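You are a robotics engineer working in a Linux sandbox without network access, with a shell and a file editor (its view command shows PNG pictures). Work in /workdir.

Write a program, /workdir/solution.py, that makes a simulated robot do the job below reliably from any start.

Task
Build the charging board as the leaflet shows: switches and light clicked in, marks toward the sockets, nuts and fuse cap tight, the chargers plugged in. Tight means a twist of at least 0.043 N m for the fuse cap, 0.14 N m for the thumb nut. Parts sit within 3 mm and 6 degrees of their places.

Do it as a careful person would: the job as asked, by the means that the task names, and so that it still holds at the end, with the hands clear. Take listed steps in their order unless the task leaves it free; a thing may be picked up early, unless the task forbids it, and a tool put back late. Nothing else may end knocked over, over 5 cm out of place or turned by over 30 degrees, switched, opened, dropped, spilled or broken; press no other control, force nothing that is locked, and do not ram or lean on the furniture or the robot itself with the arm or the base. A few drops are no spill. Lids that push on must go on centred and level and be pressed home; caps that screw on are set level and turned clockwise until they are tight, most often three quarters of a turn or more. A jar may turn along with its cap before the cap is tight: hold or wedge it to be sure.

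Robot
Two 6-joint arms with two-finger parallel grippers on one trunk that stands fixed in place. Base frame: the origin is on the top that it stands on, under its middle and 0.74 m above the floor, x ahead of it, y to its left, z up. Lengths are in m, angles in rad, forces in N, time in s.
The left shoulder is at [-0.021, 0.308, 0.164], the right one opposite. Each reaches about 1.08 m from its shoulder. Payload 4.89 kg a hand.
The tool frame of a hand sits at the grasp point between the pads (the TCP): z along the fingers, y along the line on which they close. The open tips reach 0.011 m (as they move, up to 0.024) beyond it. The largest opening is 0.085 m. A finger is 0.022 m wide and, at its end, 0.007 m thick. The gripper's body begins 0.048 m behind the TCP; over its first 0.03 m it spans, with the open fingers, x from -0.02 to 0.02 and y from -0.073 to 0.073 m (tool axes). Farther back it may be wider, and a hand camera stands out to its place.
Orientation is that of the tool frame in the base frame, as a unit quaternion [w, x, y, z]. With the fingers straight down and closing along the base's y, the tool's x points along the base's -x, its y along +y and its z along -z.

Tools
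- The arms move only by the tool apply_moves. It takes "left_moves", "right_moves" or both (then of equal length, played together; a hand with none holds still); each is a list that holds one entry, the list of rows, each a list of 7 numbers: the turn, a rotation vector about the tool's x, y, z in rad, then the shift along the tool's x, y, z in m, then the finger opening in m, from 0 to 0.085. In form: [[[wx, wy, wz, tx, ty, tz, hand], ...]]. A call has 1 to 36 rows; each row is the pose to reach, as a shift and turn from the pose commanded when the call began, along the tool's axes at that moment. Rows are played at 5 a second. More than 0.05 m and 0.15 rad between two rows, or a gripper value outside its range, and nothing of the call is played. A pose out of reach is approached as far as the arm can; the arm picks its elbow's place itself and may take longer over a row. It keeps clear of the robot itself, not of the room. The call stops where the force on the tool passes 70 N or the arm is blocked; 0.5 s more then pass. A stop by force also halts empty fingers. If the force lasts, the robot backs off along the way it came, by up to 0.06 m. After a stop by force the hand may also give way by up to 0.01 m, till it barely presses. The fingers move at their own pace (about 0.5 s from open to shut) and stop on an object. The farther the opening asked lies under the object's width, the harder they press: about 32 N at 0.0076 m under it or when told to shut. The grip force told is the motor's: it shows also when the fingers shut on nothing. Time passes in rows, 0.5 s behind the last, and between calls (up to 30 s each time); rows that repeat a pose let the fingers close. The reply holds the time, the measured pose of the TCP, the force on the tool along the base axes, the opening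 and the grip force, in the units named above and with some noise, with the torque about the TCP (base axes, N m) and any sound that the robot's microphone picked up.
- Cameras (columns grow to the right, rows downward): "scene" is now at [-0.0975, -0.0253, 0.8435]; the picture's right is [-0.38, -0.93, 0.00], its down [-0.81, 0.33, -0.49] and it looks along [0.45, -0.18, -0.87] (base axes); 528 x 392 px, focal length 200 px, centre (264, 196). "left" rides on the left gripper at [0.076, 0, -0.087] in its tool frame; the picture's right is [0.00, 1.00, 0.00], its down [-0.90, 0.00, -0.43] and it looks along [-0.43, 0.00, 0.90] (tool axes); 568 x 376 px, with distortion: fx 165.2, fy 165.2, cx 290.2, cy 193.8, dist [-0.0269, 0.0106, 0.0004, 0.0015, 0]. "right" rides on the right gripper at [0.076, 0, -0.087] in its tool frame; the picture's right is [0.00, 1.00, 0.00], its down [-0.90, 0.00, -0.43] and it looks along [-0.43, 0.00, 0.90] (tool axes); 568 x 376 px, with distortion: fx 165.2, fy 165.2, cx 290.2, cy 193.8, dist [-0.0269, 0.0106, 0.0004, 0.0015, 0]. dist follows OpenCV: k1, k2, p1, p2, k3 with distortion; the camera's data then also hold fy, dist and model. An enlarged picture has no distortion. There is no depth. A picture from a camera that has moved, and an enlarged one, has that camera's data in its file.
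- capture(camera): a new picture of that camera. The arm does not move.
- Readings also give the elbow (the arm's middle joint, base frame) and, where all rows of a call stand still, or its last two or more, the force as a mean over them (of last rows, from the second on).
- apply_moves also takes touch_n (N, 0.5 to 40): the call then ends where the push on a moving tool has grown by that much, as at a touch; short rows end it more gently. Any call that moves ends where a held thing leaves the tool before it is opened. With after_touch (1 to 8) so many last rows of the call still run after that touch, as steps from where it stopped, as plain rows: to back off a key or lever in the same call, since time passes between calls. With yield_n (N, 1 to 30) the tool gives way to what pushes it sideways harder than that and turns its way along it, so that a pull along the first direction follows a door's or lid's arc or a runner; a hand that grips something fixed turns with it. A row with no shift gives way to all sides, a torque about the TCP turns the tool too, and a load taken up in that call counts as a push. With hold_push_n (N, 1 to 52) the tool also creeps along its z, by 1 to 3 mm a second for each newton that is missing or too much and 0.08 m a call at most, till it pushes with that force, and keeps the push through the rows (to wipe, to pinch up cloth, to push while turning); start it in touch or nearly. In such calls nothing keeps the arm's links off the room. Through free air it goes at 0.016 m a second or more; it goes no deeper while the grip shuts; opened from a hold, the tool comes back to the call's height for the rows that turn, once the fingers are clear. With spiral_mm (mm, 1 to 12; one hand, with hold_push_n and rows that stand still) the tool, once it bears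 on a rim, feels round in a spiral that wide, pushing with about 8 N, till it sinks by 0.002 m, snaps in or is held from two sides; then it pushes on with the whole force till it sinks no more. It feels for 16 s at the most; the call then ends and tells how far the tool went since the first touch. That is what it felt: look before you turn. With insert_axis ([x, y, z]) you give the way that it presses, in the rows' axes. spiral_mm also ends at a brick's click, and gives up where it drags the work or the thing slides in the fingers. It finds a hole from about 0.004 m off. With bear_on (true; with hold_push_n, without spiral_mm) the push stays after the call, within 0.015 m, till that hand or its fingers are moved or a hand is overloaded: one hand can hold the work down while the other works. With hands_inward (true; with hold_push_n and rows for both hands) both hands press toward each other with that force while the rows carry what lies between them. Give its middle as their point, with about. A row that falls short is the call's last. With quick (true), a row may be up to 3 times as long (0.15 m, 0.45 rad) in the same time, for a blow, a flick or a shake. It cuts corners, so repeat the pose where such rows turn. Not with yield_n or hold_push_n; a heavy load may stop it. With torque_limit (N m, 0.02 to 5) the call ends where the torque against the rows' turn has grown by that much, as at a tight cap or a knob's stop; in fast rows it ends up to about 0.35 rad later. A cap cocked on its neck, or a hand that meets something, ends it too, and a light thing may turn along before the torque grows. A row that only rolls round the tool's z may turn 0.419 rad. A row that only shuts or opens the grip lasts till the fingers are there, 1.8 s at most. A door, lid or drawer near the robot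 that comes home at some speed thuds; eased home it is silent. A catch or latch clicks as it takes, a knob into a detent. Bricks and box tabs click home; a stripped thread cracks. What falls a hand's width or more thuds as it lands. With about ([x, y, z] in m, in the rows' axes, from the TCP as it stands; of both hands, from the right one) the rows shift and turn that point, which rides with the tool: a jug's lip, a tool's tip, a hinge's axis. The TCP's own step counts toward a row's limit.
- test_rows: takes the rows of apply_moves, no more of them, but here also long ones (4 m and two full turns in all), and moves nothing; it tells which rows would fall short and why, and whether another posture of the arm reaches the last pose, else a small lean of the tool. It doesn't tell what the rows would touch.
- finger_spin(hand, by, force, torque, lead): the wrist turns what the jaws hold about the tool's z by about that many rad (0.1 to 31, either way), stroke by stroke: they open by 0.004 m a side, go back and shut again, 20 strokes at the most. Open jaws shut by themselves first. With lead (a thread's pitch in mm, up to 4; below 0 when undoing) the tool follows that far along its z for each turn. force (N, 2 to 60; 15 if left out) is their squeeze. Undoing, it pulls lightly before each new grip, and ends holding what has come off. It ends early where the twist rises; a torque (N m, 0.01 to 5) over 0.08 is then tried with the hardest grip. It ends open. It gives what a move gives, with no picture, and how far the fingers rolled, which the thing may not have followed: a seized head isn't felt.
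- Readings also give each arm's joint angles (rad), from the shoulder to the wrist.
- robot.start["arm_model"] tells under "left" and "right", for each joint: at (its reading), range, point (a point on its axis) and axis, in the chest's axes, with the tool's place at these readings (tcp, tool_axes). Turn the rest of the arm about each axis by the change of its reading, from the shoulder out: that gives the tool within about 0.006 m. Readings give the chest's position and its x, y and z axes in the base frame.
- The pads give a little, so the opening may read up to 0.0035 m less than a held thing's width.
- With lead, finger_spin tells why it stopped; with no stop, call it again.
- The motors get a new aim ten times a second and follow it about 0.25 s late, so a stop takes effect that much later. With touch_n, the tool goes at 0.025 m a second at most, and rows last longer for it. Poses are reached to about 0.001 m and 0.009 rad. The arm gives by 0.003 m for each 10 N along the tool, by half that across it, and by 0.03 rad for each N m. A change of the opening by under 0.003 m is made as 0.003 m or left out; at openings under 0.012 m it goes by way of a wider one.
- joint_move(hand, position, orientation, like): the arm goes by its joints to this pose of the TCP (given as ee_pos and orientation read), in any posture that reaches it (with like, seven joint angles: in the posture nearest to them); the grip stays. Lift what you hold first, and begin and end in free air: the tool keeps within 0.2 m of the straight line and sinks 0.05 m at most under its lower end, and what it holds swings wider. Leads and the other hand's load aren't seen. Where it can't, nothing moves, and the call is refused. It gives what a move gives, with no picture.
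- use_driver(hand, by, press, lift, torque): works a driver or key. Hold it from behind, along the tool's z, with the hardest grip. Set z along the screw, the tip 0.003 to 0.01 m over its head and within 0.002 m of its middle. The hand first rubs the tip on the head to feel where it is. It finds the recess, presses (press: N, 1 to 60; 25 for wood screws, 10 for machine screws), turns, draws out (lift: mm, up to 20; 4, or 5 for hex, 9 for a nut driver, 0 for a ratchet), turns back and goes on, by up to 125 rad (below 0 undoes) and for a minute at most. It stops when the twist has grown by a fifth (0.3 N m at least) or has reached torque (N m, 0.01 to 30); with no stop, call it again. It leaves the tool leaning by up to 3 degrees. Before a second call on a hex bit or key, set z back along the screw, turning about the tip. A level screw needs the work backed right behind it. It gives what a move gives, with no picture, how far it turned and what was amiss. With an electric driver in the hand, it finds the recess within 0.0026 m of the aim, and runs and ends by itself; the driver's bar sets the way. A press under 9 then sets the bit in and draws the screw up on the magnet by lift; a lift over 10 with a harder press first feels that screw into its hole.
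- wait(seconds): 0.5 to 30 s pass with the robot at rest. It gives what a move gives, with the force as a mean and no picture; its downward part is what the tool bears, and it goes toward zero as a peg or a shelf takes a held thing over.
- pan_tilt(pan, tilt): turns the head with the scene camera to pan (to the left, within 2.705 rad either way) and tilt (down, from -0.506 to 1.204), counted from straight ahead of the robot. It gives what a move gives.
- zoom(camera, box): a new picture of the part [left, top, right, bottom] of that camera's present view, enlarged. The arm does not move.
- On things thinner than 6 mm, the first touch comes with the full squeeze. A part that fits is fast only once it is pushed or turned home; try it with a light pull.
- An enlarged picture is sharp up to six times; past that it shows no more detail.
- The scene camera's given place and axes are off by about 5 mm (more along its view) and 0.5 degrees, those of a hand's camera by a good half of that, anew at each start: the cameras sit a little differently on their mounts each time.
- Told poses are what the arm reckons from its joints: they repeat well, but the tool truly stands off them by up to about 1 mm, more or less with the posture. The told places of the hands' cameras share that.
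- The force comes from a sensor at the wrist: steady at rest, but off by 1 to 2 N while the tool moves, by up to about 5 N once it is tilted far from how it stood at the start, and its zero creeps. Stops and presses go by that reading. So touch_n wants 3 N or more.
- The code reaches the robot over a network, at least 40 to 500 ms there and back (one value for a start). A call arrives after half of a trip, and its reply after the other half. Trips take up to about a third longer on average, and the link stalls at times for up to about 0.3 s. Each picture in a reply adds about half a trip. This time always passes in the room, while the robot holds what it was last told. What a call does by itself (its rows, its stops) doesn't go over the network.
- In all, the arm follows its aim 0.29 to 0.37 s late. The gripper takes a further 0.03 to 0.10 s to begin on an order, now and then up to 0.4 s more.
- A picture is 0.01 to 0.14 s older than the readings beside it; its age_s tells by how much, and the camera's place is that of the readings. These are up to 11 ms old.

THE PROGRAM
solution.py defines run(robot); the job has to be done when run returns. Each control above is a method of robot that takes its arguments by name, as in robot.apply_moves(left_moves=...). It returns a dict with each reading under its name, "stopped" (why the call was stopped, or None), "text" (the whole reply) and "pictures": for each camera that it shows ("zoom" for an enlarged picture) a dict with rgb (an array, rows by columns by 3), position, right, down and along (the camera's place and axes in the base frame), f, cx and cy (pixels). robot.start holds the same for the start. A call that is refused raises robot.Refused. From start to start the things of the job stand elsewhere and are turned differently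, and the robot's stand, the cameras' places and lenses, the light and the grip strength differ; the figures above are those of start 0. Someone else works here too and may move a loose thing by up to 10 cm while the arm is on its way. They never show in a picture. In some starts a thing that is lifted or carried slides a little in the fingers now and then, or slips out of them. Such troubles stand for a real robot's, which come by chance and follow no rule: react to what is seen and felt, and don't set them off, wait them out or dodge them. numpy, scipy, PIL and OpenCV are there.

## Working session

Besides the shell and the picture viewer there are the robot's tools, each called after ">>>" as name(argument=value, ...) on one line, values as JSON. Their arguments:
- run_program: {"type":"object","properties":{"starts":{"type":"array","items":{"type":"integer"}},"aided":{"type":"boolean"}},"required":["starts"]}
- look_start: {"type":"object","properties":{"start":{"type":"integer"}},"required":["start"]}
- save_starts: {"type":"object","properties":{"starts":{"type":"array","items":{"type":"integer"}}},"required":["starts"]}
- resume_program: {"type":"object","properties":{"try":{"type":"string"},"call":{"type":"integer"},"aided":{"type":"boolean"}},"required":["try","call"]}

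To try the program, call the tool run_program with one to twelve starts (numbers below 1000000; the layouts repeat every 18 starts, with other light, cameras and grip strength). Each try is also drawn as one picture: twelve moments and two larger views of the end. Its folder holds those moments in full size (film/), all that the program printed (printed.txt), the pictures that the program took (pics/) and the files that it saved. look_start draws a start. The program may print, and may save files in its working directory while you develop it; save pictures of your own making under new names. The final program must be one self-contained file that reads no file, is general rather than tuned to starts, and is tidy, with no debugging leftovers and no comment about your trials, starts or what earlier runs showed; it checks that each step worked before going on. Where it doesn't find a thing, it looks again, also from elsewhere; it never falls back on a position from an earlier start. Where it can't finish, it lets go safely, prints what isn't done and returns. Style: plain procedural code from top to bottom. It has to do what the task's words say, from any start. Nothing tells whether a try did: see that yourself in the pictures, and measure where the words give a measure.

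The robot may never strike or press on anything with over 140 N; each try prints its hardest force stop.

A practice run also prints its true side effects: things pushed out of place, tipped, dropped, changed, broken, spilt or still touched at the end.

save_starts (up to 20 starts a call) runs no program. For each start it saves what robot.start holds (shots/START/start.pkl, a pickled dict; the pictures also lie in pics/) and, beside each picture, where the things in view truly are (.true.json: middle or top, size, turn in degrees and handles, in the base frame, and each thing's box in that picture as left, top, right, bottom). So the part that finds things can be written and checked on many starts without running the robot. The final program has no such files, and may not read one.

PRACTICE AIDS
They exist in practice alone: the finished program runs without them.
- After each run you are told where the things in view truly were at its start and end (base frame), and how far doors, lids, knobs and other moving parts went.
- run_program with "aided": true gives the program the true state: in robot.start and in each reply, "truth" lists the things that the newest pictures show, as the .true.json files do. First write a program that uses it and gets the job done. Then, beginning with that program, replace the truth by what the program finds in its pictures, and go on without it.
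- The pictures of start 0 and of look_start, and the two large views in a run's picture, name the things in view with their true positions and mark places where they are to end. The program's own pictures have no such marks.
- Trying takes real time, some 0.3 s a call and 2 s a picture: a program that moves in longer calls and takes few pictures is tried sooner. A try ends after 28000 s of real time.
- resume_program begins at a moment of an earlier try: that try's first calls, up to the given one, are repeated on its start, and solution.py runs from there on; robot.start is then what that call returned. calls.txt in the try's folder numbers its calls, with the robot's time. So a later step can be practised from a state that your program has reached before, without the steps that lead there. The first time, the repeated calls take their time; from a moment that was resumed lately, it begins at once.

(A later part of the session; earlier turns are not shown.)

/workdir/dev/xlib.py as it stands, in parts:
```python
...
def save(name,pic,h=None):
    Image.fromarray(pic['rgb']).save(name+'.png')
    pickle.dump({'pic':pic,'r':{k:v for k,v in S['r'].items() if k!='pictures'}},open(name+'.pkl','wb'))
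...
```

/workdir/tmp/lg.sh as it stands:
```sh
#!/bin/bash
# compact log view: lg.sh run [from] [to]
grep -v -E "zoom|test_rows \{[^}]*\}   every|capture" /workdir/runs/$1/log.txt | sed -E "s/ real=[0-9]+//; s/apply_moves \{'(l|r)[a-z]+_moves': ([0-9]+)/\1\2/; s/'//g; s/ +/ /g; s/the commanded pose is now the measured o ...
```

```bash
cd /workdir; W=330 tmp/lg.sh 015_start11 | tail -n +8
```

```text
[15] t=56.8 l14} p=[ 0.4219 -0.3001 0.1638] F=[0.3, 0.0, 1.3] o=0.0852 g=0.0 
[18] t=60.1 l10} p=[ 0.3617 -0.242 0.1635] F=[0.5, -0.2, 0.9] o=0.0852 g=0.0 
[21] t=62.8 l8} p=[ 0.2162 -0.2621 0.1642] F=[0.1, -1.0, -0.4] o=0.0852 g=0.1 
 mount left [-0.69 -4.89 -1.12] rot [ 0.22 -0.08 -0.16] scene [-3.09 5.2 1.59] rot [-0.17 0.12 0.4 ] base [ 293.03 -272.3 0. ] rot [ 0. 0. -45.06]
[24] t=68.4 l18} p=[ 0.0769 -0.0674 0.1399] F=[0.4, -0.6, 0.3] o=0.0852 g=0.1 
 inspect small switch True at [ 0.0713 -0.0633 0.011 ] up [1. 0. 0.] moved [0. 0.4 0.16] rot [0.14 0. 0. ] sup 0.94
 plan small switch [ 0.0713 -0.0633 0.011 ] 0.6s None
 TROUBLE no grip is free on the small switch Traceback (most recent call last):
 File "solution.py", line 1781, in run
 trial(*STEPS[i])
 ~~~~~^^^^^^^^^^^
 File "solution.py", line 1749, in trial
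 move = take_up(thing, base, seat)
 File "solution.py", line 1576, in take_up
 raise RuntimeError(f"no grip is free on the {thing[kind]}")
RuntimeError: no grip is free on the small switch

 
 CHECKPOINT 9 call 25
 plan pilot light [ 0.3132 -0.438 0.0069] 0.9s (right, [0.34, -0.56, 0.007], tilt 29, up then 0, w 14 o 30 cost 11.6)
[27] t=78.6 r36} p=[ 0.211 -0.1904 0.1805] F=[0.4, 0.3, -0.1] o=0.0852 g=0.2 
[30] t=82.5 r14} p=[ 0.316 -0.3241 0.1642] F=[0.4, 0.8, 0.0] o=0.0852 g=0.1 
[33] t=86.6 r15} p=[ 0.3529 -0.3076 0.1632] F=[-0.5, 0.0, 0.5] o=0.0852 g=0.0 
[36] t=90.5 r14} p=[ 0.2693 -0.2215 0.1639] F=[0.6, -0.3, 0.4] o=0.0852 g=0.1 
 mount right [ 0.67 -0.37 -1.04] rot [ 0.21 0.38 -0.05] scene [-3.09 5.2 1.59] rot [-0.17 0.12 0.4 ] base [ 293.69 -271.37 0. ] rot [ 0. 0. -44.91]
[39] t=98.9 r33} p=[ 0.316 -0.4447 0.0902] F=[1.4, 0.4, 1.2] o=0.0452 g=0.0 
 inspect pilot light True at [ 0.3139 -0.4354 0.0069] up [-1. 0. 0.] moved [ 0. -1.64 2.12] rot [-0.17 -0. 0. ] sup 0.99
 plan pilot light [ 0.3139 -0.4354 0.0069] 0.9s (right, [0.34, -0.56, 0.007], tilt 29, up then 0, w 14 o 30 cost 5.0)
[42] t=103.9 r5, touch_n: 5.0} p=[ 0.3145 -0.4417 0.0304] F=[1.7, 0.1, 1.6] o=0.03 g=0.0 
[43] t=105.0 r1} p=[ 0.3145 -0.4417 0.0304] F=[1.5, 0.1, 1.8] o=0.014 g=16.0 
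 sight pilot light in hand [ 0.24 0.45 -0.02] rot [ 0. -0.03 0.02] sup 0.97 
[46] t=108.2 r10} p=[ 0.3346 -0.5505 0.1102] F=[1.3, 0.9, 1.3] o=0.014 g=15.6 
 sight pilot light in hand [ 0.03 0.17 -0.01] rot [ 0. -0.01 0.02] sup 1.00 
[48] t=113.0 r7, touch_n: 3.0} p=[ 0.3357 -0.5499 0.0303] F=[1.3, -0.1, 2.5] o=0.014 g=16.4 STOP stopped in row 7 (right hand): the force on the tool changed by as much as was asked; the commanded pose now lies on the rows line, as far along as the tool got stopped in row 7 (right hand): the force on the tool changed by as much 
[49] t=114.1 r1} p=[ 0.3357 -0.5499 0.0303] F=[1.2, -0.1, 1.8] o=0.026 g=0.1 
 plan pilot light [ 0.3333 -0.5439 0.0069] 0.3s (left, [0.1, -0.12, 0.0], tilt 45, up then 1, w 14 o 30 cost 10.7)
[51] t=123.7 r29} p=[-0.0814 -0.1752 0.3517] F=[0.6, 0.1, 0.0] o=0.026 g=0.1 
[53] t=127.3 l14} p=[ 0.3293 -0.5334 0.0977] F=[0.3, 0.9, 1.4] o=0.0452 g=0.0 
 inspect pilot light True at [ 0.3355 -0.5449 0.0069] up [-1. 0. 0.] moved [ 0. 1.35 -1.77] rot [ 0. 1.4 179.99] sup 0.99
 plan pilot light [ 0.3355 -0.5449 0.0069] 0.3s (left, [0.1, -0.12, 0.0], tilt 45, up then 1, w 14 o 30 cost 6.0)
[56] t=132.1 l6, touch_n: 5.0} p=[ 0.3309 -0.5352 0.0282] F=[-0.2, 0.6, 2.6] o=0.0293 g=0.1 
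[57] t=133.2 l1} p=[ 0.3309 -0.5352 0.0282] F=[0.2, 0.7, 2.6] o=0.0137 g=19.5 
 sight pilot light in hand [-1.23 -0.17 -0. ] rot [ 0. -0.01 0.01] sup 1.00 
[60] t=138.6 l21} p=[ 0.1142 -0.1353 0.1106] F=[0.8, -0.7, -0.7] o=0.0137 g=19.5 
 sight pilot light in hand [ 0.01 0.02 -0. ] rot [ 0.01 -0.02 0.02] sup 0.92 
[62] t=143.4 l7, touch_n: 3.0} p=[ 0.1144 -0.1341 0.0285] F=[0.3, -0.9, 1.9] o=0.0137 g=20.3 STOP stopped in row 7 (left hand): the force on the tool changed by as much as was asked; the commanded pose now lies on the rows line, as far along as the tool got stopped in row 7 (left hand): the force on the tool changed by as much a
[63] t=144.5 l1} p=[ 0.1144 -0.1341 0.0284] F=[0.5, -1.2, 0.4] o=0.026 g=0.1 
 plan pilot light [ 0.1 -0.12 0.0175] 0.0s (left, FINAL, tilt 0, up then 1, w 14 o 30 cost 7.9)
[65] t=148.2 l14} p=[ 0.1 -0.1203 0.1017] F=[0.3, -0.2, 0.8] o=0.0452 g=0.1 
 inspect pilot light True at [ 0.1001 -0.1198 0.0174] up [0. 0. 1.] moved [-0.03 0.18 -0. ] rot [ 0. 0. 31.56] sup 1.00
 plan pilot light [ 0.1001 -0.1198 0.0174] 0.0s (left, FINAL, tilt 0, up then 1, w 14 o 30 cost 7.2)
[68] t=152.0 l5, touch_n: 5.0} p=[ 0.0998 -0.1196 0.0513] F=[-0.2, -0.4, 1.2] o=0.03 g=0.1 
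[69] t=153.1 l1} p=[ 0.0997 -0.1196 0.0515] F=[-0.2, -1.0, 1.9] o=0.014 g=16.2 
 sight pilot light in hand [ 0.37 -0.01 -0. ] rot [-0.02 -0. -0. ] sup 0.98 
[72] t=156.2 l10} p=[ 0.1498 -0.191 0.1276] F=[0.0, 0.5, 0.0] o=0.014 g=16.3 
 sight pilot light in hand [-0.05 -0.06 -0. ] rot [-0. -0.01 0. ] sup 0.92 carrier moved [ 0.43 -1.59 0. ] rot [ 0. 0. -0.22] sup 0.98
[74] t=159.1 l4, touch_n: 5.0} p=[ 0.1503 -0.193 0.0916] F=[-0.1, -0.3, 0.9] o=0.014 g=16.6 
 sight pilot light in hand [-0.01 0.03 -0. ] rot [-0.01 -0.01 -0. ] sup 0.91 carrier moved [-0.08 0.3 0. ] rot [0. 0. 0.06] sup 0.95
 
 CHECKPOINT 75_over call 75
[76] t=161.1 l4, touch_n: 4} p=[ 0.1497 -0.1924 0.0818] F=[-0.5, 1.1, 0.8] o=0.014 g=16.1 STOP stopped in row 3 (left hand): the force on the tool changed by as much as was asked; the commanded pose now lies on the rows line, as far along as the tool got stopped in row 3 (left hand): the force on the tool changed by as much as w
 off [-0.41 -0.4 18.31] rot [ 0.01 -0.17 0.02]
[77] t=163.8 l10, hold_push_n: 25} p=[ 0.1505 -0.1933 0.0631] F=[0.4, 3.6, 21.4] o=0.014 g=16.4 heard: snap
 off [ 0.83 0.26 -0.39] rot [ 0.15 -0.36 -0.07]
[78] t=165.7 l1} p=[ 0.1505 -0.1932 0.0633] F=[0.1, 0.1, 0.8] o=0.0241 g=0.1 
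[79] t=167.1 l3} p=[ 0.1503 -0.1929 0.1044] F=[0.1, 0.3, 0.1] o=0.0241 g=0.1 
[80] t=168.4 l1} p=[ 0.1504 -0.1929 0.1043] F=[0.1, 0.2, 0.0] o=0.0601 g=0.0 
 done pilot light [-157. -45.02 10.2 ] rot [ 0.04 -0.01 -30. ] sup 0.52 base [ 292.84 -272.5 0. ] rot [ 0. 0. -45.11]
 
 CHECKPOINT 6 call 81
 plan small switch [ 0.0717 -0.0634 0.011 ] 0.8s None
[83] t=171.3 l5} p=[ 0.0721 -0.0627 0.1411] F=[-0.1, -0.4, 0.4] o=0.0852 g=0.1 
 inspect small switch True at [ 0.0715 -0.063 0.011 ] up [1. 0. 0.] moved [-0. -0.48 0.03] rot [-0. -0. -0.] sup 0.80
 plan small switch [ 0.0715 -0.063 0.011 ] 0.7s None
 TROUBLE no grip is free on the small switch Traceback (most recent call last):
 File "solution.py", line 1781, in run
 trial(*STEPS[i])
 ~~~~~^^^^^^^^^^^
 File "solution.py", line 1749, in trial
 move = take_up(thing, base, seat)
 File "solution.py", line 1576, in take_up
 raise RuntimeError(f"no grip is free on the {thing[kind]}")
RuntimeError: no grip is free on the small switch
```

```bash
cd /workdir; sed -i 's/s\/the commanded pose is now the measured one\/\//s\/the commanded pose is now the measured one\/\/g; s\/STOP stopped in row ([0-9]+) \\([a-z]+ hand\\): the force on the tool changed by as much as was asked.*as the tool got\/TOUCH row \\1\//' tmp/lg.sh; cat tmp/lg.sh; W=400 tmp/lg.sh 015_start5 | tail -n +8 | grep -v -E "^ *$|File|~~|trial|raise"
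```

```text
#!/bin/bash
# compact log view: lg.sh run [from] [to]
grep -v -E "zoom|test_rows \{[^}]*\}   every|capture" /workdir/runs/$1/log.txt | sed -E "s/ real=[0-9]+//; s/apply_moves \{'(l|r)[a-z]+_moves': ([0-9]+)/\1\2/; s/'//g; s/ +/ /g; s/the commanded pose is now the measured one//g; s/STOP stopped in row ([0-9]+) \([a-z]+ hand\): the force on the tool changed by as much as was asked.*as the tool got/TOUCH row \1/; s/ M=\[[^]]*\]/${M:+&}/" | sed -n "/^\[${2:-1}\]/,/^\[${3:-99999}\]/p" | cut -c1-${W:-230}
[15] t=39.4 l11} p=[ 0.2763 -0.252 0.1804] F=[-0.1, 0.2, -0.1] o=0.0853 g=0.1 
[18] t=43.3 l14} p=[ 0.4815 -0.3612 0.1645] F=[2.0, -0.5, -1.6] o=0.0853 g=0.0 
[21] t=46.4 l10} p=[ 0.4217 -0.302 0.1649] F=[1.9, -1.1, -1.2] o=0.0853 g=0.1 
[24] t=49.7 l11} p=[ 0.2417 -0.3124 0.1642] F=[-2.3, 1.1, 1.6] o=0.0853 g=0.0 
 mount left [-2.13 0.84 -0.86] rot [-0.19 0.12 -0.08] scene [ 1.57 -4.39 3.93] rot [0.05 0.14 0.22] base [ 363.8 -342.69 -0. ] rot [ 0. 0. -44.98]
 TROUBLE the left arm finds no way Traceback (most recent call last):
 move = take_up(thing, base, seat)
 hand = look_at(thing, move)
 travel(hand, goal)
RuntimeError: the left arm finds no way
 CHECKPOINT 15 call 25
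 plan white charger [ 0.3535 -0.5985 0.021 ] 0.4s (right, [0.598, -0.654, 0.029], tilt 45, up then 1, w 44 o 60 cost 10.6)
[27] t=83.0 l11} p=[ 0.5631 -0.0839 0.3484] F=[-0.4, -0.1, -0.7] o=0.0663 g=0.2 
[29] t=90.5 r33} p=[ 0.2781 -0.2574 0.1802] F=[0.7, -0.1, -0.3] o=0.0853 g=0.1 
[32] t=94.4 r14} p=[ 0.3881 -0.3931 0.1644] F=[2.7, -1.7, 1.3] o=0.0853 g=0.2 
[35] t=98.5 r15} p=[ 0.4237 -0.3769 0.164 ] F=[-2.5, 1.9, -0.9] o=0.0853 g=0.0 
[38] t=101.6 r10} p=[ 0.2795 -0.3284 0.1644] F=[1.9, 1.3, -1.9] o=0.0853 g=0.2 
 mount right [ 0.68 0.25 -4.52] rot [0.29 0.01 0.13] scene [ 1.57 -4.39 3.93] rot [0.05 0.14 0.22] base [ 364.69 -341.92 -0. ] rot [ 0. 0. -45.01]
[41] t=108.0 r23} p=[ 0.3734 -0.6065 0.098 ] F=[-3.9, 4.0, -0.7] o=0.0598 g=0.0 
 inspect white charger True at [ 0.3529 -0.5972 0.021 ] up [1. 0. 0.] moved [ 0. -1.08 -0.94] rot [-0.09 -0. -0. ] sup 0.98
 plan white charger [ 0.3529 -0.5972 0.021 ] 0.5s (right, [0.598, -0.654, 0.029], tilt 45, up then 1, w 44 o 60 cost 4.1)
[44] t=113.3 r6, touch_n: 5.0} p=[ 0.3734 -0.6033 0.0276] F=[-3.5, 3.8, 0.2] o=0.0598 g=0.0 
[45] t=114.5 r1} p=[ 0.3735 -0.6034 0.0279] F=[-3.3, 3.8, 0.0] o=0.0439 g=27.6 
 sight white charger in hand [-1.11 0.96 -0.01] rot [-0.02 -0. 0.05] sup 0.79 
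[48] t=120.1 r22} p=[ 0.5927 -0.6502 0.1251] F=[3.4, -3.2, 2.1] o=0.0439 g=27.5 
 sight white charger in hand [-0.43 0.21 -0.02] rot [-0.01 -0.03 0.02] sup 0.77 carrier moved [ 0.63 -1.23 0. ] rot [ 0. 0. -0.38] sup 0.68
[50] t=124.5 r6, touch_n: 3.0} p=[ 0.5927 -0.6497 0.0565] F=[4.9, -2.3, 3.6] o=0.0439 g=27.2 TOUCH row 6
[51] t=125.6 r1} p=[ 0.5927 -0.6497 0.0565] F=[4.7, -2.0, 2.4] o=0.0561 g=0.0 
 plan white charger [ 0.5996 -0.6548 0.0344] 0.1s (right, FINAL, tilt 0, up then 1, w 44 o 60 cost 8.3)
[53] t=129.0 r12} p=[ 0.5999 -0.6544 0.1025] F=[0.3, 0.1, 0.5] o=0.0598 g=0.1 
 inspect white charger True at [ 0.5985 -0.6533 0.0344] up [0. 0. 1.] moved [ 1.83 -0.21 0. ] rot [ 0. 0. -0.37] sup 0.55
 plan white charger [ 0.5985 -0.6533 0.0344] 0.1s (right, FINAL, tilt 0, up then 1, w 44 o 60 cost 7.7)
[56] t=132.8 r5, touch_n: 5.0} p=[ 0.5984 -0.6539 0.0626] F=[0.6, 0.5, 0.5] o=0.0598 g=0.0 
[57] t=134.0 r1} p=[ 0.5984 -0.6539 0.063 ] F=[0.2, 0.4, 0.5] o=0.0439 g=27.7 
 sight white charger in hand [-1.17 0.79 0. ] rot [-0. 0. 0.03] sup 0.46 
[60] t=141.4 r31} p=[ 0.346 -0.2775 0.1349] F=[0.7, -0.1, -0.6] o=0.0439 g=27.4 
 sight white charger in hand [0.42 0.11 0. ] rot [0. 0. 0.01] sup 0.31 carrier moved [ 0.49 -0.43 0. ] rot [0. 0. 0.01] sup 0.99
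[62] t=143.9 r4, touch_n: 5.0} p=[ 0.3454 -0.2772 0.1083] F=[0.1, 0.3, 0.3] o=0.0439 g=27.5 
 sight white charger in hand [ 0.33 0.24 -0. ] rot [ 0.02 -0. -0.03] sup 0.32 carrier moved [0.15 0.26 0. ] rot [0. 0. 0.07] sup 0.97
 CHECKPOINT 63_over call 63
[64] t=146.5 r4, touch_n: 4} p=[ 0.3451 -0.2772 0.0794] F=[-0.1, 0.4, -0.2] o=0.0439 g=27.4 
 off [-0. -1.99 -3.1 ] rot [ 0.01 -0.26 0.14]
[65] t=149.3 r10, hold_push_n: 30} p=[ 0.3461 -0.2776 0.0767] F=[-4.1, -1.9, 28.8] o=0.0439 g=27.9 
 off [ 1.09 -1.45 -5.8 ] rot [ 0.2 -0.43 0.14]
[66] t=151.4 r1} p=[ 0.3461 -0.2776 0.0768] F=[0.6, 0.4, 0.5] o=0.0541 g=0.1 
[67] t=152.8 r3} p=[ 0.3451 -0.2774 0.1168] F=[1.0, 0.6, -0.4] o=0.0541 g=0.0 
[68] t=153.9 r1} p=[ 0.3452 -0.2774 0.1168] F=[1.0, 0.3, -0.5] o=0.0598 g=0.0 
 done white charger [-60.02 33.13 38.51] rot [-0.18 -0.02 0. ] sup 0.19 base [ 365.16 -342.52 -0. ] rot [ 0. 0. -44.9]
 CHECKPOINT 1 call 69
 plan socket [ 0.204 -0.4271 0.015 ] 0.6s (right, [0.34, -0.52, 0.0], tilt 46, up then 1, w 50 o 66 cost 5.7)
[71] t=160.6 r24} p=[ 0.209 -0.4308 0.0974] F=[-2.8, 3.8, -1.4] o=0.066 g=0.0 
 inspect socket True at [ 0.2038 -0.4259 0.015 ] up [0. 0. 1.] moved [-0.6 1.04 0. ] rot [0. 0. 0.05] sup 0.96
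 plan socket [ 0.2038 -0.4259 0.015 ] 0.6s (right, [0.34, -0.52, 0.0], tilt 46, up then 1, w 50 o 66 cost 3.3)
[74] t=165.9 r6, touch_n: 5.0} p=[ 0.2108 -0.4289 0.025 ] F=[-3.3, 4.0, -0.6] o=0.066 g=0.0 
[75] t=167.1 r1} p=[ 0.2109 -0.4289 0.0252] F=[-3.1, 4.3, -0.7] o=0.05 g=27.8 
 sight socket in hand [-0.46 0.85 -0.02] rot [-0.01 0. 0.06] sup 0.76 
[78] t=170.4 r11} p=[ 0.3455 -0.5269 0.1054] F=[-1.9, 4.0, -1.8] o=0.05 g=27.9 
 sight socket in hand [-0.03 0.09 -0.04] rot [-0.04 0.05 0.11] sup 0.92 
[80] t=175.2 r7, touch_n: 3.0} p=[ 0.3442 -0.5264 0.0255] F=[-1.9, 3.1, -0.8] o=0.05 g=27.8 TOUCH row 7
[81] t=176.4 r1} p=[ 0.3442 -0.5264 0.0255] F=[-1.8, 3.3, -2.2] o=0.0626 g=0.0 
 plan socket [ 0.34 -0.52 0.015] 0.0s (right, FINAL, tilt 0, up then 1, w 44 o 60 cost 7.0)
[83] t=179.9 r13} p=[ 0.3396 -0.5204 0.0929] F=[0.8, 0.3, 0.2] o=0.0595 g=0.2 
 inspect socket True at [ 0.3397 -0.5202 0.015 ] up [0. 0. 1.] moved [-0.05 -0.37 0. ] rot [ 0. 0. -0.2] sup 0.99
 plan socket [ 0.3397 -0.5202 0.015 ] 0.0s (right, FINAL, tilt 0, up then 1, w 44 o 60 cost 6.3)
[86] t=183.8 r5, touch_n: 5.0} p=[ 0.3408 -0.5208 0.0423] F=[0.7, 0.7, 0.9] o=0.0595 g=0.1 
[87] t=185.0 r1} p=[ 0.3409 -0.5208 0.0426] F=[0.1, 0.4, 0.5] o=0.0439 g=28.0 
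 sight socket in hand [-0.88 1.01 -0.01] rot [ 0.06 -0.02 -0.14] sup 0.94 
[90] t=188.6 r12} p=[ 0.3882 -0.3202 0.1184] F=[-0.2, -0.2, -0.1] o=0.0439 g=27.4 
 sight socket in hand [-0.02 0.04 0. ] rot [ 0. 0.05 -0.07] sup 0.96 carrier moved [-0.87 0.35 0. ] rot [ 0. 0. -0.02] sup 0.94
[92] t=191.4 r4, touch_n: 5.0} p=[ 0.388 -0.3197 0.0829] F=[0.0, -0.1, 0.1] o=0.0439 g=27.6 
 sight socket in hand [-0.01 0.01 -0.01] rot [ 0.01 0.01 -0.08] sup 0.92 carrier moved [ 0.01 -0.1 0. ] rot [ 0. 0. -0.03] sup 0.98
 CHECKPOINT 93_over call 93
[94] t=193.2 r4, touch_n: 4} p=[ 0.3882 -0.3201 0.077 ] F=[0.0, 0.2, -1.2] o=0.0439 g=28.1 TOUCH row 3
 off [ 0.91 -0.14 16.42] rot [-0.12 0.15 0.22]
[95] t=200.3 r5, hold_push_n: 8, spiral_mm: 3} p=[ 0.3875 -0.3202 0.0607] F=[0.5, 0.4, 1.3] o=0.0439 g=27.9 STOP stopped in row 5 (right hand): it sank and bears again, or is held from two sides;  the right tool went since the first touch: [-0.0009, -0.0001, 0.0001] | stopped in row 5 (right hand): it sank and bears again, or is held from two sides; 
 off [ 0.68 -0.53 0.12] rot [ 0.12 -0.13 0.83]
[96] t=203.1 r10, hold_push_n: 8} p=[ 0.3878 -0.3202 0.0606] F=[-1.5, 0.7, 9.4] o=0.0439 g=27.1 
 off [ 0.74 -0.38 0.02] rot [0.03 0.08 0.58]
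[97] t=205.2 r1} p=[ 0.3878 -0.3202 0.0607] F=[-0.1, 0.5, -0.2] o=0.0537 g=0.0 
[98] t=206.5 r3} p=[ 0.3874 -0.3201 0.1075] F=[0.5, 0.2, -0.8] o=0.0537 g=0.0 
[99] t=207.7 r1} p=[ 0.3875 -0.32 0.1077] F=[0.6, 0.7, -0.4] o=0.0609 g=0.0 
 done socket [-0.25 32.9 18.24] rot [0.06 0.11 0.73] sup 0.96 base [ 364.53 -342.08 -0. ] rot [ 0. 0. -45.06]
 CHECKPOINT 16 call 100
 plan black charger [ 0.7239 -0.603 0.021 ] 0.4s None
[102] t=211.7 r12} p=[ 0.7242 -0.6039 0.152 ] F=[0.7, 0.8, -0.3] o=0.0853 g=0.0 
 inspect black charger True at [ 0.7259 -0.6026 0.021 ] up [1. 0. 0.] moved [0. 0.95 1.82] rot [-0.17 -0. -0. ] sup 0.64
 plan black charger [ 0.7259 -0.6026 0.021 ] 0.4s None
 TROUBLE no grip is free on the black charger Traceback (most recent call last):
 move = take_up(thing, base, seat)
RuntimeError: no grip is free on the black charger
```

```bash
cd /workdir; W=400 tmp/lg.sh 015_start9 | tail -n +3 | grep -v -E "^ *$|File|~~|trial|raise"
```

```text
[5] t=8.8 r7} p=[ 0.3142 -0.0836 0.4996] F=[0.3, 0.0, -0.4] o=0.0853 g=0.0 
 survey missing {}
 CHECKPOINT 10 call 13
 plan cover [0.52 0.2226 0.0105] 0.0s (right, FINAL, tilt 0, up then 1, w 11 o 27 cost 14.0)
[15] t=40.6 r14} p=[0.4611 0.3317 0.1508] F=[1.5, -0.5, 1.2] o=0.0853 g=0.1 
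[18] t=45.6 r16} p=[0.3623 0.252 0.164 ] F=[0.9, -1.6, -0.7] o=0.0853 g=0.0 
[21] t=49.1 r9} p=[0.3171 0.3036 0.1646] F=[0.5, 1.6, 0.0] o=0.0853 g=0.1 
[24] t=55.3 r22} p=[0.3904 0.4232 0.1635] F=[-0.4, 1.9, -0.7] o=0.0853 g=0.1 
 mount right [ 2.57 -0.62 3.6 ] rot [0.13 0.1 0.28] scene [ 0.62 -0.51 -0.98] rot [-0.11 -0.04 -0.17] base [375.69 337.31 0. ] rot [ -0. -0. -134.06]
[27] t=59.6 r8} p=[0.5215 0.2229 0.095 ] F=[0.3, 0.4, -0.5] o=0.0451 g=0.0 
 inspect cover True at [0.5182 0.223 0.0105] up [0. 0. 1.] moved [ 0.34 -0.13 -0. ] rot [0. 0. 0.07] sup 0.83
 plan cover [0.5182 0.223 0.0105] 0.0s (right, FINAL, tilt 0, up then 1, w 11 o 27 cost 9.2)
[30] t=64.5 r6, touch_n: 5.0} p=[0.5192 0.2233 0.0341] F=[0.3, 0.2, -0.2] o=0.0273 g=0.1 
[31] t=65.8 r1} p=[0.5191 0.2233 0.0341] F=[0.5, -0.1, 0.0] o=0.012 g=24.5 
 sight cover in hand [-0.05 0.16 -0.01] rot [ 0.01 0. -0.06] sup 0.12 
[34] t=70.0 r12} p=[0.3768 0.337 0.1076] F=[0.1, -0.1, -2.7] o=0.012 g=25.2 
 sight cover in hand [-0.29 0.16 -0.01] rot [-0. -0. -0.04] sup 0.19 carrier moved [0. 0. 0.] rot [0. 0. 0.] sup 0.00
[36] t=72.5 r3, touch_n: 5.0} p=[0.3774 0.3381 0.0925] F=[0.1, 0.1, -2.5] o=0.012 g=24.9 
 sight cover in hand [ 0.06 0.26 -0. ] rot [-0. 0. -0.07] sup 0.21 carrier moved [0. 0. 0.] rot [0. 0. 0.] sup 0.00
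 CHECKPOINT 37_over call 37
[38] t=74.9 r4, touch_n: 4} p=[0.3778 0.3374 0.0862] F=[0.4, 0.6, -2.7] o=0.012 g=24.7 TOUCH row 3
 off [-0.93 0.86 16.12] rot [-0.01 0.25 0.03]
[39] t=85.4 r5, hold_push_n: 8, spiral_mm: 3} p=[0.375 0.3388 0.0783] F=[0.3, -0.1, -2.0] o=0.012 g=25.2 STOP stopped in row 5 (right hand): it sank and bears again, or is held from two sides;  the right tool went since the first touch: [-0.0023, 0.0018, -0.0077] | stopped in row 5 (right hand): it sank and bears again, or is held from two sides; 
 off [-1.16 -2.08 8.22] rot [ 0.07 2.21 -0.74]
[40] t=88.4 r10, hold_push_n: 8} p=[0.3751 0.3391 0.0782] F=[-0.8, -1.2, 4.8] o=0.012 g=25.1 
 off [-1.5 -2.34 8.12] rot [-0.14 2.3 -0.74]
[41] t=90.1 r1} p=[0.375 0.339 0.0783] F=[0.3, 0.4, -0.4] o=0.0216 g=0.0 
[42] t=91.7 r3} p=[0.375 0.3392 0.1233] F=[0.1, -0.1, -0.6] o=0.0216 g=0.1 
[43] t=93.2 r1} p=[0.3749 0.3392 0.1244] F=[0.3, -0.1, -0.6] o=0.0609 g=0.0 
 done cover [-0.04 0.08 44.49] rot [-0.11 0.09 0.28] sup 0.19 base [375.69 337.31 0. ] rot [ -0. -0. -134.06]
 CHECKPOINT 11 call 44
 plan thumb nut [0.2388 0.3955 0.0085] 0.5s (right, [0.54, 0.32, 0.0], tilt 0, up then 1, w 22 o 38 cost 1.8)
[46] t=127.4 r20} p=[ 0.3321 -0.3383 0.3486] F=[0.3, -0.1, -0.4] o=0.0447 g=0.1 
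[48] t=136.3 l36} p=[0.1899 0.168 0.5007] F=[0.3, 0.0, -0.4] o=0.0853 g=0.0 
[49] t=137.4 l1} p=[0.191 0.1685 0.5005] F=[-0.2, -0.2, -0.1] o=0.0853 g=0.1 
[51] t=143.2 r23} p=[0.2308 0.3864 0.0953] F=[0.7, -0.4, -0.3] o=0.0447 g=0.1 
 inspect thumb nut True at [0.238 0.3942 0.0085] up [0. 0. 1.] moved [-0.57 -1.38 0. ] rot [ 0. 0. 10.16] sup 0.76
 plan thumb nut [0.238 0.3942 0.0085] 0.6s (right, [0.54, 0.32, 0.0], tilt 0, up then 1, w 22 o 38 cost 1.7)
[54] t=149.1 r7, touch_n: 5.0} p=[0.2334 0.3856 0.0279] F=[0.4, -0.2, 0.4] o=0.0376 g=0.0 
[55] t=151.1 r1} p=[0.2334 0.3855 0.0277] F=[0.3, 0.0, 0.0] o=0.0212 g=26.6 
 sight thumb nut in hand [-0.17 -0.55 -0. ] rot [-0.01 -0. -0. ] sup 0.49 
[58] t=155.8 r15} p=[0.5333 0.3129 0.109 ] F=[-0.1, -0.1, -0.4] o=0.0212 g=26.5 
 sight thumb nut in hand [-0.29 -0.34 -0. ] rot [-0. -0.01 0. ] sup 0.65 
[60] t=161.0 r7, touch_n: 3.0} p=[0.5323 0.3131 0.0276] F=[0.2, -0.3, 0.3] o=0.0212 g=26.3 TOUCH row 7
[61] t=162.4 r1} p=[0.5322 0.3131 0.0275] F=[0.1, -0.3, 0.3] o=0.0332 g=0.1 
 plan thumb nut [0.54 0.32 0.0085] 0.0s (left, FINAL, tilt 0, up then 1, w 22 o 38 cost 12.4)
[63] t=167.6 r19} p=[ 0.2423 -0.0393 0.3505] F=[0.2, 0.3, -0.3] o=0.0332 g=0.0 
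[65] t=171.2 l12} p=[0.4583 0.4247 0.2249] F=[-0.4, -0.9, 0.6] o=0.0853 g=0.2 
[68] t=175.8 l14} p=[0.3544 0.2844 0.2076] F=[-0.7, 0.0, 0.6] o=0.0853 g=0.0 
[71] t=179.4 l9} p=[0.3154 0.3022 0.2082] F=[0.3, -0.3, 0.0] o=0.0853 g=0.0 
[74] t=186.3 l26} p=[0.3991 0.3891 0.2089] F=[0.4, -0.8, 0.0] o=0.0853 g=0.0 
 TROUBLE the views of the board do not agree st recent call last):
 move = take_up(thing, base, seat)
 hand = look_at(thing, move)
 adjust_camera(hand)
 _adjust(hand)
RuntimeError: the views of the board do not agree
 CHECKPOINT 13 call 75
 plan fuse [0.2374 0.1666 0.0165] 0.0s None
[77] t=191.2 l12} p=[0.5139 0.0829 0.5007] F=[0.1, -0.3, -0.1] o=0.0853 g=0.0 
[79] t=194.0 r8} p=[0.2371 0.1664 0.1464] F=[0.2, -0.1, 0.3] o=0.0853 g=0.1 
 inspect fuse False at [0.2365 0.1658 0.0165] up [0. 0. 1.] moved [-1.1 -0.33 0. ] rot [0. 0. 0.05] sup 0.85
 TROUBLE the fuse is not where it was seen Traceback (most recent call last):
 move = take_up(thing, base, seat)
 hand = look_at(thing, move)
RuntimeError: the fuse is not where it was seen
 CHECKPOINT 14 call 80
 plan fuse cap [0.1699 0.2984 0.0095] 0.0s None
[82] t=204.3 l18} p=[-0.0804 0.1762 0.503 ] F=[0.5, -0.5, -0.5] o=0.0853 g=0.1 
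[84] t=206.8 r6} p=[0.1703 0.2986 0.1398] F=[0.3, -0.5, -0.3] o=0.0853 g=0.0 
 inspect fuse cap True at [0.1703 0.2975 0.0095] up [-0. 0. -1.] moved [-0.39 -0.95 0. ] rot [ 0. -0. 6.2] sup 1.00
 plan fuse cap [0.1703 0.2975 0.0095] 0.0s None
 TROUBLE no grip is free on the fuse cap Traceback (most recent call last):
 move = take_up(thing, base, seat)
RuntimeError: no grip is free on the fuse cap
```

```bash
cd /workdir; for r in 11 5 9; do grep -o -E "^\[[0-9]+\] t=[0-9.]+ real=[0-9]+" runs/015_start$r/log.txt | sed -n '1p;13p;25p;$p' | tr '\n' ' '; stat -c '%w | %y' runs/015_start$r/log.txt; done; grep -E "^\[(2[0-9]|3[0-9])\]" runs/015_start9/log.txt | cut -c1-90
```

```text
[1] t=1.2 real=2 [13] t=52.9 real=106 [25] t=68.4 real=135 [84] t=171.3 real=310 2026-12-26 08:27:01.329747029 +0000 | 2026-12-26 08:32:10.667190569 +0000
[1] t=1.3 real=2 [13] t=11.2 real=21 [25] t=49.7 real=85 [103] t=211.7 real=662 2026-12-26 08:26:58.981151709 +0000 | 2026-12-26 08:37:59.774139283 +0000
[1] t=1.4 real=2 [13] t=8.8 real=22 [25] t=55.3 real=100 [85] t=206.8 real=365 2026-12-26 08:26:58.770868552 +0000 | 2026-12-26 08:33:02.204098550 +0000
[20] t=45.6 real=86 test_rows {'right_moves': 9}   every row is in reach
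[21] t=49.1 real=89 apply_moves {'right_moves': 9} p=[0.3171 0.3036 0.1646] F=[0.5, 1.6, 0
[22] t=49.1 real=90 zoom {'camera': 'right', 'box': [98, 77, 400, 277]}   
[23] t=49.1 real=91 test_rows {'right_moves': 22}   every row is in reach
[24] t=55.3 real=98 apply_moves {'right_moves': 22} p=[0.3904 0.4232 0.1635] F=[-0.4, 1.9,
[25] t=55.3 real=100 zoom {'camera': 'right', 'box': [205, 0, 568, 240]}   
[26] t=55.3 real=102 test_rows {'right_moves': 8}   every row is in reach
[27] t=59.6 real=106 apply_moves {'right_moves': 8} p=[0.5215 0.2229 0.095 ] F=[0.3, 0.4, 
[28] t=59.6 real=107 zoom {'camera': 'right', 'box': [68, 0, 527, 304]}   
[29] t=59.6 real=109 test_rows {'right_moves': 4}   every row is in reach
[30] t=64.5 real=114 apply_moves {'right_moves': 6, 'touch_n': 5.0} p=[0.5192 0.2233 0.034
[31] t=65.8 real=116 apply_moves {'right_moves': 1} p=[0.5191 0.2233 0.0341] F=[0.5, -0.1,
[32] t=65.8 real=119 zoom {'camera': 'right', 'box': [34, 0, 545, 338]}   
[33] t=65.8 real=120 test_rows {'right_moves': 12}   every row is in reach
[34] t=70.0 real=127 apply_moves {'right_moves': 12} p=[0.3768 0.337  0.1076] F=[0.1, -0.1
[35] t=70.0 real=128 zoom {'camera': 'right', 'box': [38, 0, 549, 338]}   
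[36] t=72.5 real=133 apply_moves {'right_moves': 3, 'touch_n': 5.0} p=[0.3774 0.3381 0.092
[37] t=72.5 real=135 zoom {'camera': 'right', 'box': [38, 0, 550, 338]}   
[38] t=74.9 real=139 apply_moves {'right_moves': 4, 'touch_n': 4} p=[0.3778 0.3374 0.0862]
[39] t=85.4 real=163 apply_moves {'right_moves': 5, 'hold_push_n': 8, 'spiral_mm': 3} p=[0
```

```bash
cd /workdir; ls runs/015_start9/*.jpg runs/015_start5/*.jpg; python tmp/mont.py tmp/a.png 2 runs/015_start9/0028_inspect.jpg runs/015_start9/0032_sight.jpg runs/015_start9/0037_sight.jpg runs/015_start9/0044_done.jpg; cat tmp/mont.py
```

```text
runs/015_start5/0013_survey.jpg
runs/015_start5/0025_adjust.jpg
runs/015_start5/0039_adjust.jpg
runs/015_start5/0042_inspect.jpg
runs/015_start5/0046_sight.jpg
runs/015_start5/0049_sight.jpg
runs/015_start5/0054_inspect.jpg
runs/015_start5/0058_sight.jpg
runs/015_start5/0061_sight.jpg
runs/015_start5/0063_sight.jpg
runs/015_start5/0069_done.jpg
runs/015_start5/0072_inspect.jpg
runs/015_start5/0076_sight.jpg
runs/015_start5/0079_sight.jpg
runs/015_start5/0084_inspect.jpg
runs/015_start5/0088_sight.jpg
runs/015_start5/0091_sight.jpg
runs/015_start5/0093_sight.jpg
runs/015_start5/0100_done.jpg
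runs/015_start5/0103_inspect.jpg
runs/015_start9/0013_survey.jpg
runs/015_start9/0025_adjust.jpg
runs/015_start9/0028_inspect.jpg
runs/015_start9/0032_sight.jpg
runs/015_start9/0035_sight.jpg
runs/015_start9/0037_sight.jpg
runs/015_start9/0044_done.jpg
runs/015_start9/0052_inspect.jpg
runs/015_start9/0056_sight.jpg
runs/015_start9/0059_sight.jpg
runs/015_start9/0080_inspect.jpg
runs/015_start9/0085_inspect.jpg
import sys, numpy as np
from PIL import Image
out=sys.argv[1]; n=int(sys.argv[2]); fs=sys.argv[3:]
ims=[Image.open(f).convert('RGB') for f in fs]
w=max(i.width for i in ims); h=max(i.height for i in ims)
M=Image.new('RGB',(w*n,h*((len(ims)+n-1)//n)))
for k,i in enumerate(ims): M.paste(i,((k%n)*w,(k//n)*h))
M.save(out)
```

View /workdir/tmp/a.png

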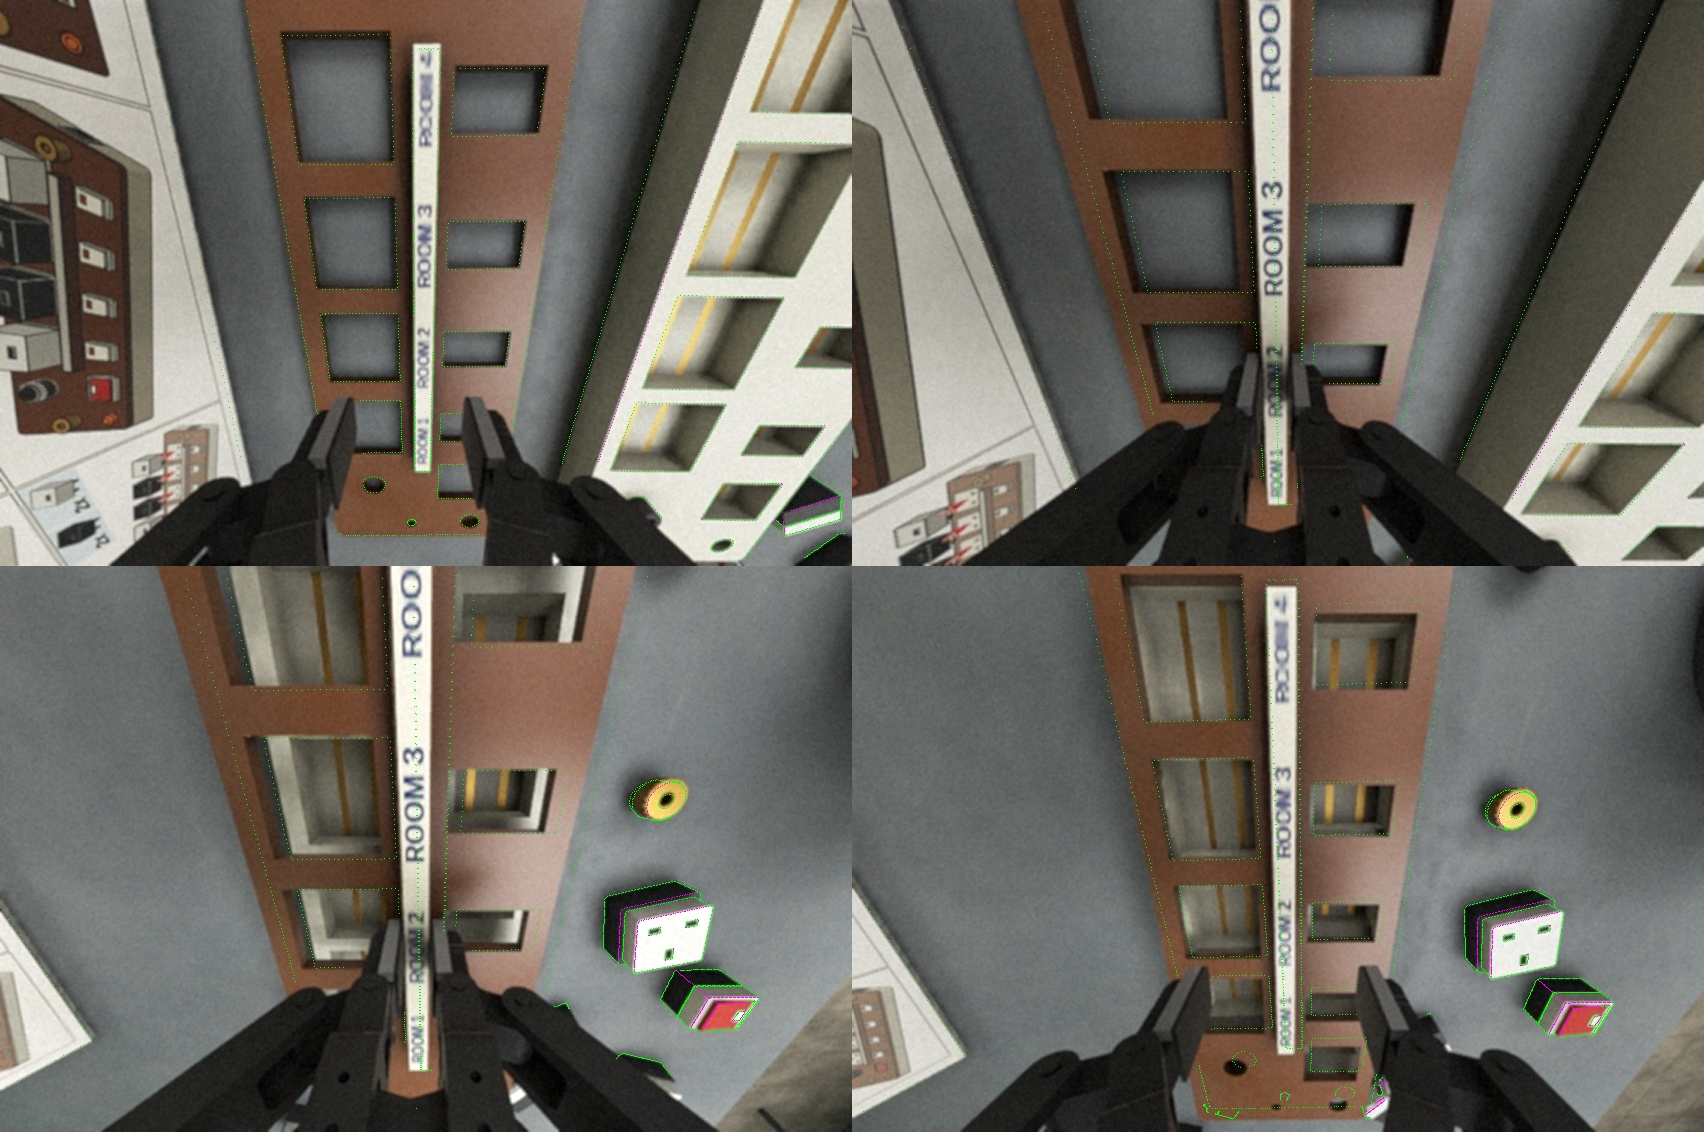

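```bash
cd /workdir; grep -E "^\[" runs/015_start5/log.txt | sed -E 's/^\[([0-9]+)\] t=([0-9.]+) real=([0-9]+) ([a-z_]+).*/\1 \2 \3 \4/' | awk '{dr=$3-pr; dt=$2-pt; if (dr>8) print $0, "dr",dr,"dt",dt; pr=$3; pt=$2}'
```

```text
14 11.2 64 test_rows dr 43 dt 0
26 49.7 404 test_rows dr 319 dt 0
29 90.5 418 apply_moves dr 9 dt 7.5
48 120.1 466 apply_moves dr 9 dt 5.6
50 124.5 476 apply_moves dr 9 dt 4.4
60 141.4 510 apply_moves dr 16 dt 7.4
78 170.4 567 apply_moves dr 9 dt 3.3
80 175.2 579 apply_moves dr 10 dt 4.8
95 200.3 639 apply_moves dr 24 dt 7.1
```

```bash
cd /workdir; python - <<'EOF'
from PIL import Image
fs=['runs/015_start5/0042_inspect.jpg','runs/015_start5/0046_sight.jpg','runs/015_start5/0049_sight.jpg','runs/015_start5/0054_inspect.jpg','runs/015_start5/0063_sight.jpg','runs/015_start5/0069_done.jpg']
M=Image.new('RGB',(1704,1692))
for k,f in enumerate(fs): M.paste(Image.open(f),((k%2)*852,(k//2)*564))
M.save('tmp/a.png')
fs=['runs/015_start9/0080_inspect.jpg','runs/015_start9/0085_inspect.jpg','runs/015_start9/0052_inspect.jpg','runs/015_start9/0059_sight.jpg']
M=Image.new('RGB',(1704,1128))
for k,f in enumerate(fs): M.paste(Image.open(f),((k%2)*852,(k//2)*564))
M.save('tmp/b.png')
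EOF
```

```text
(no output)
```

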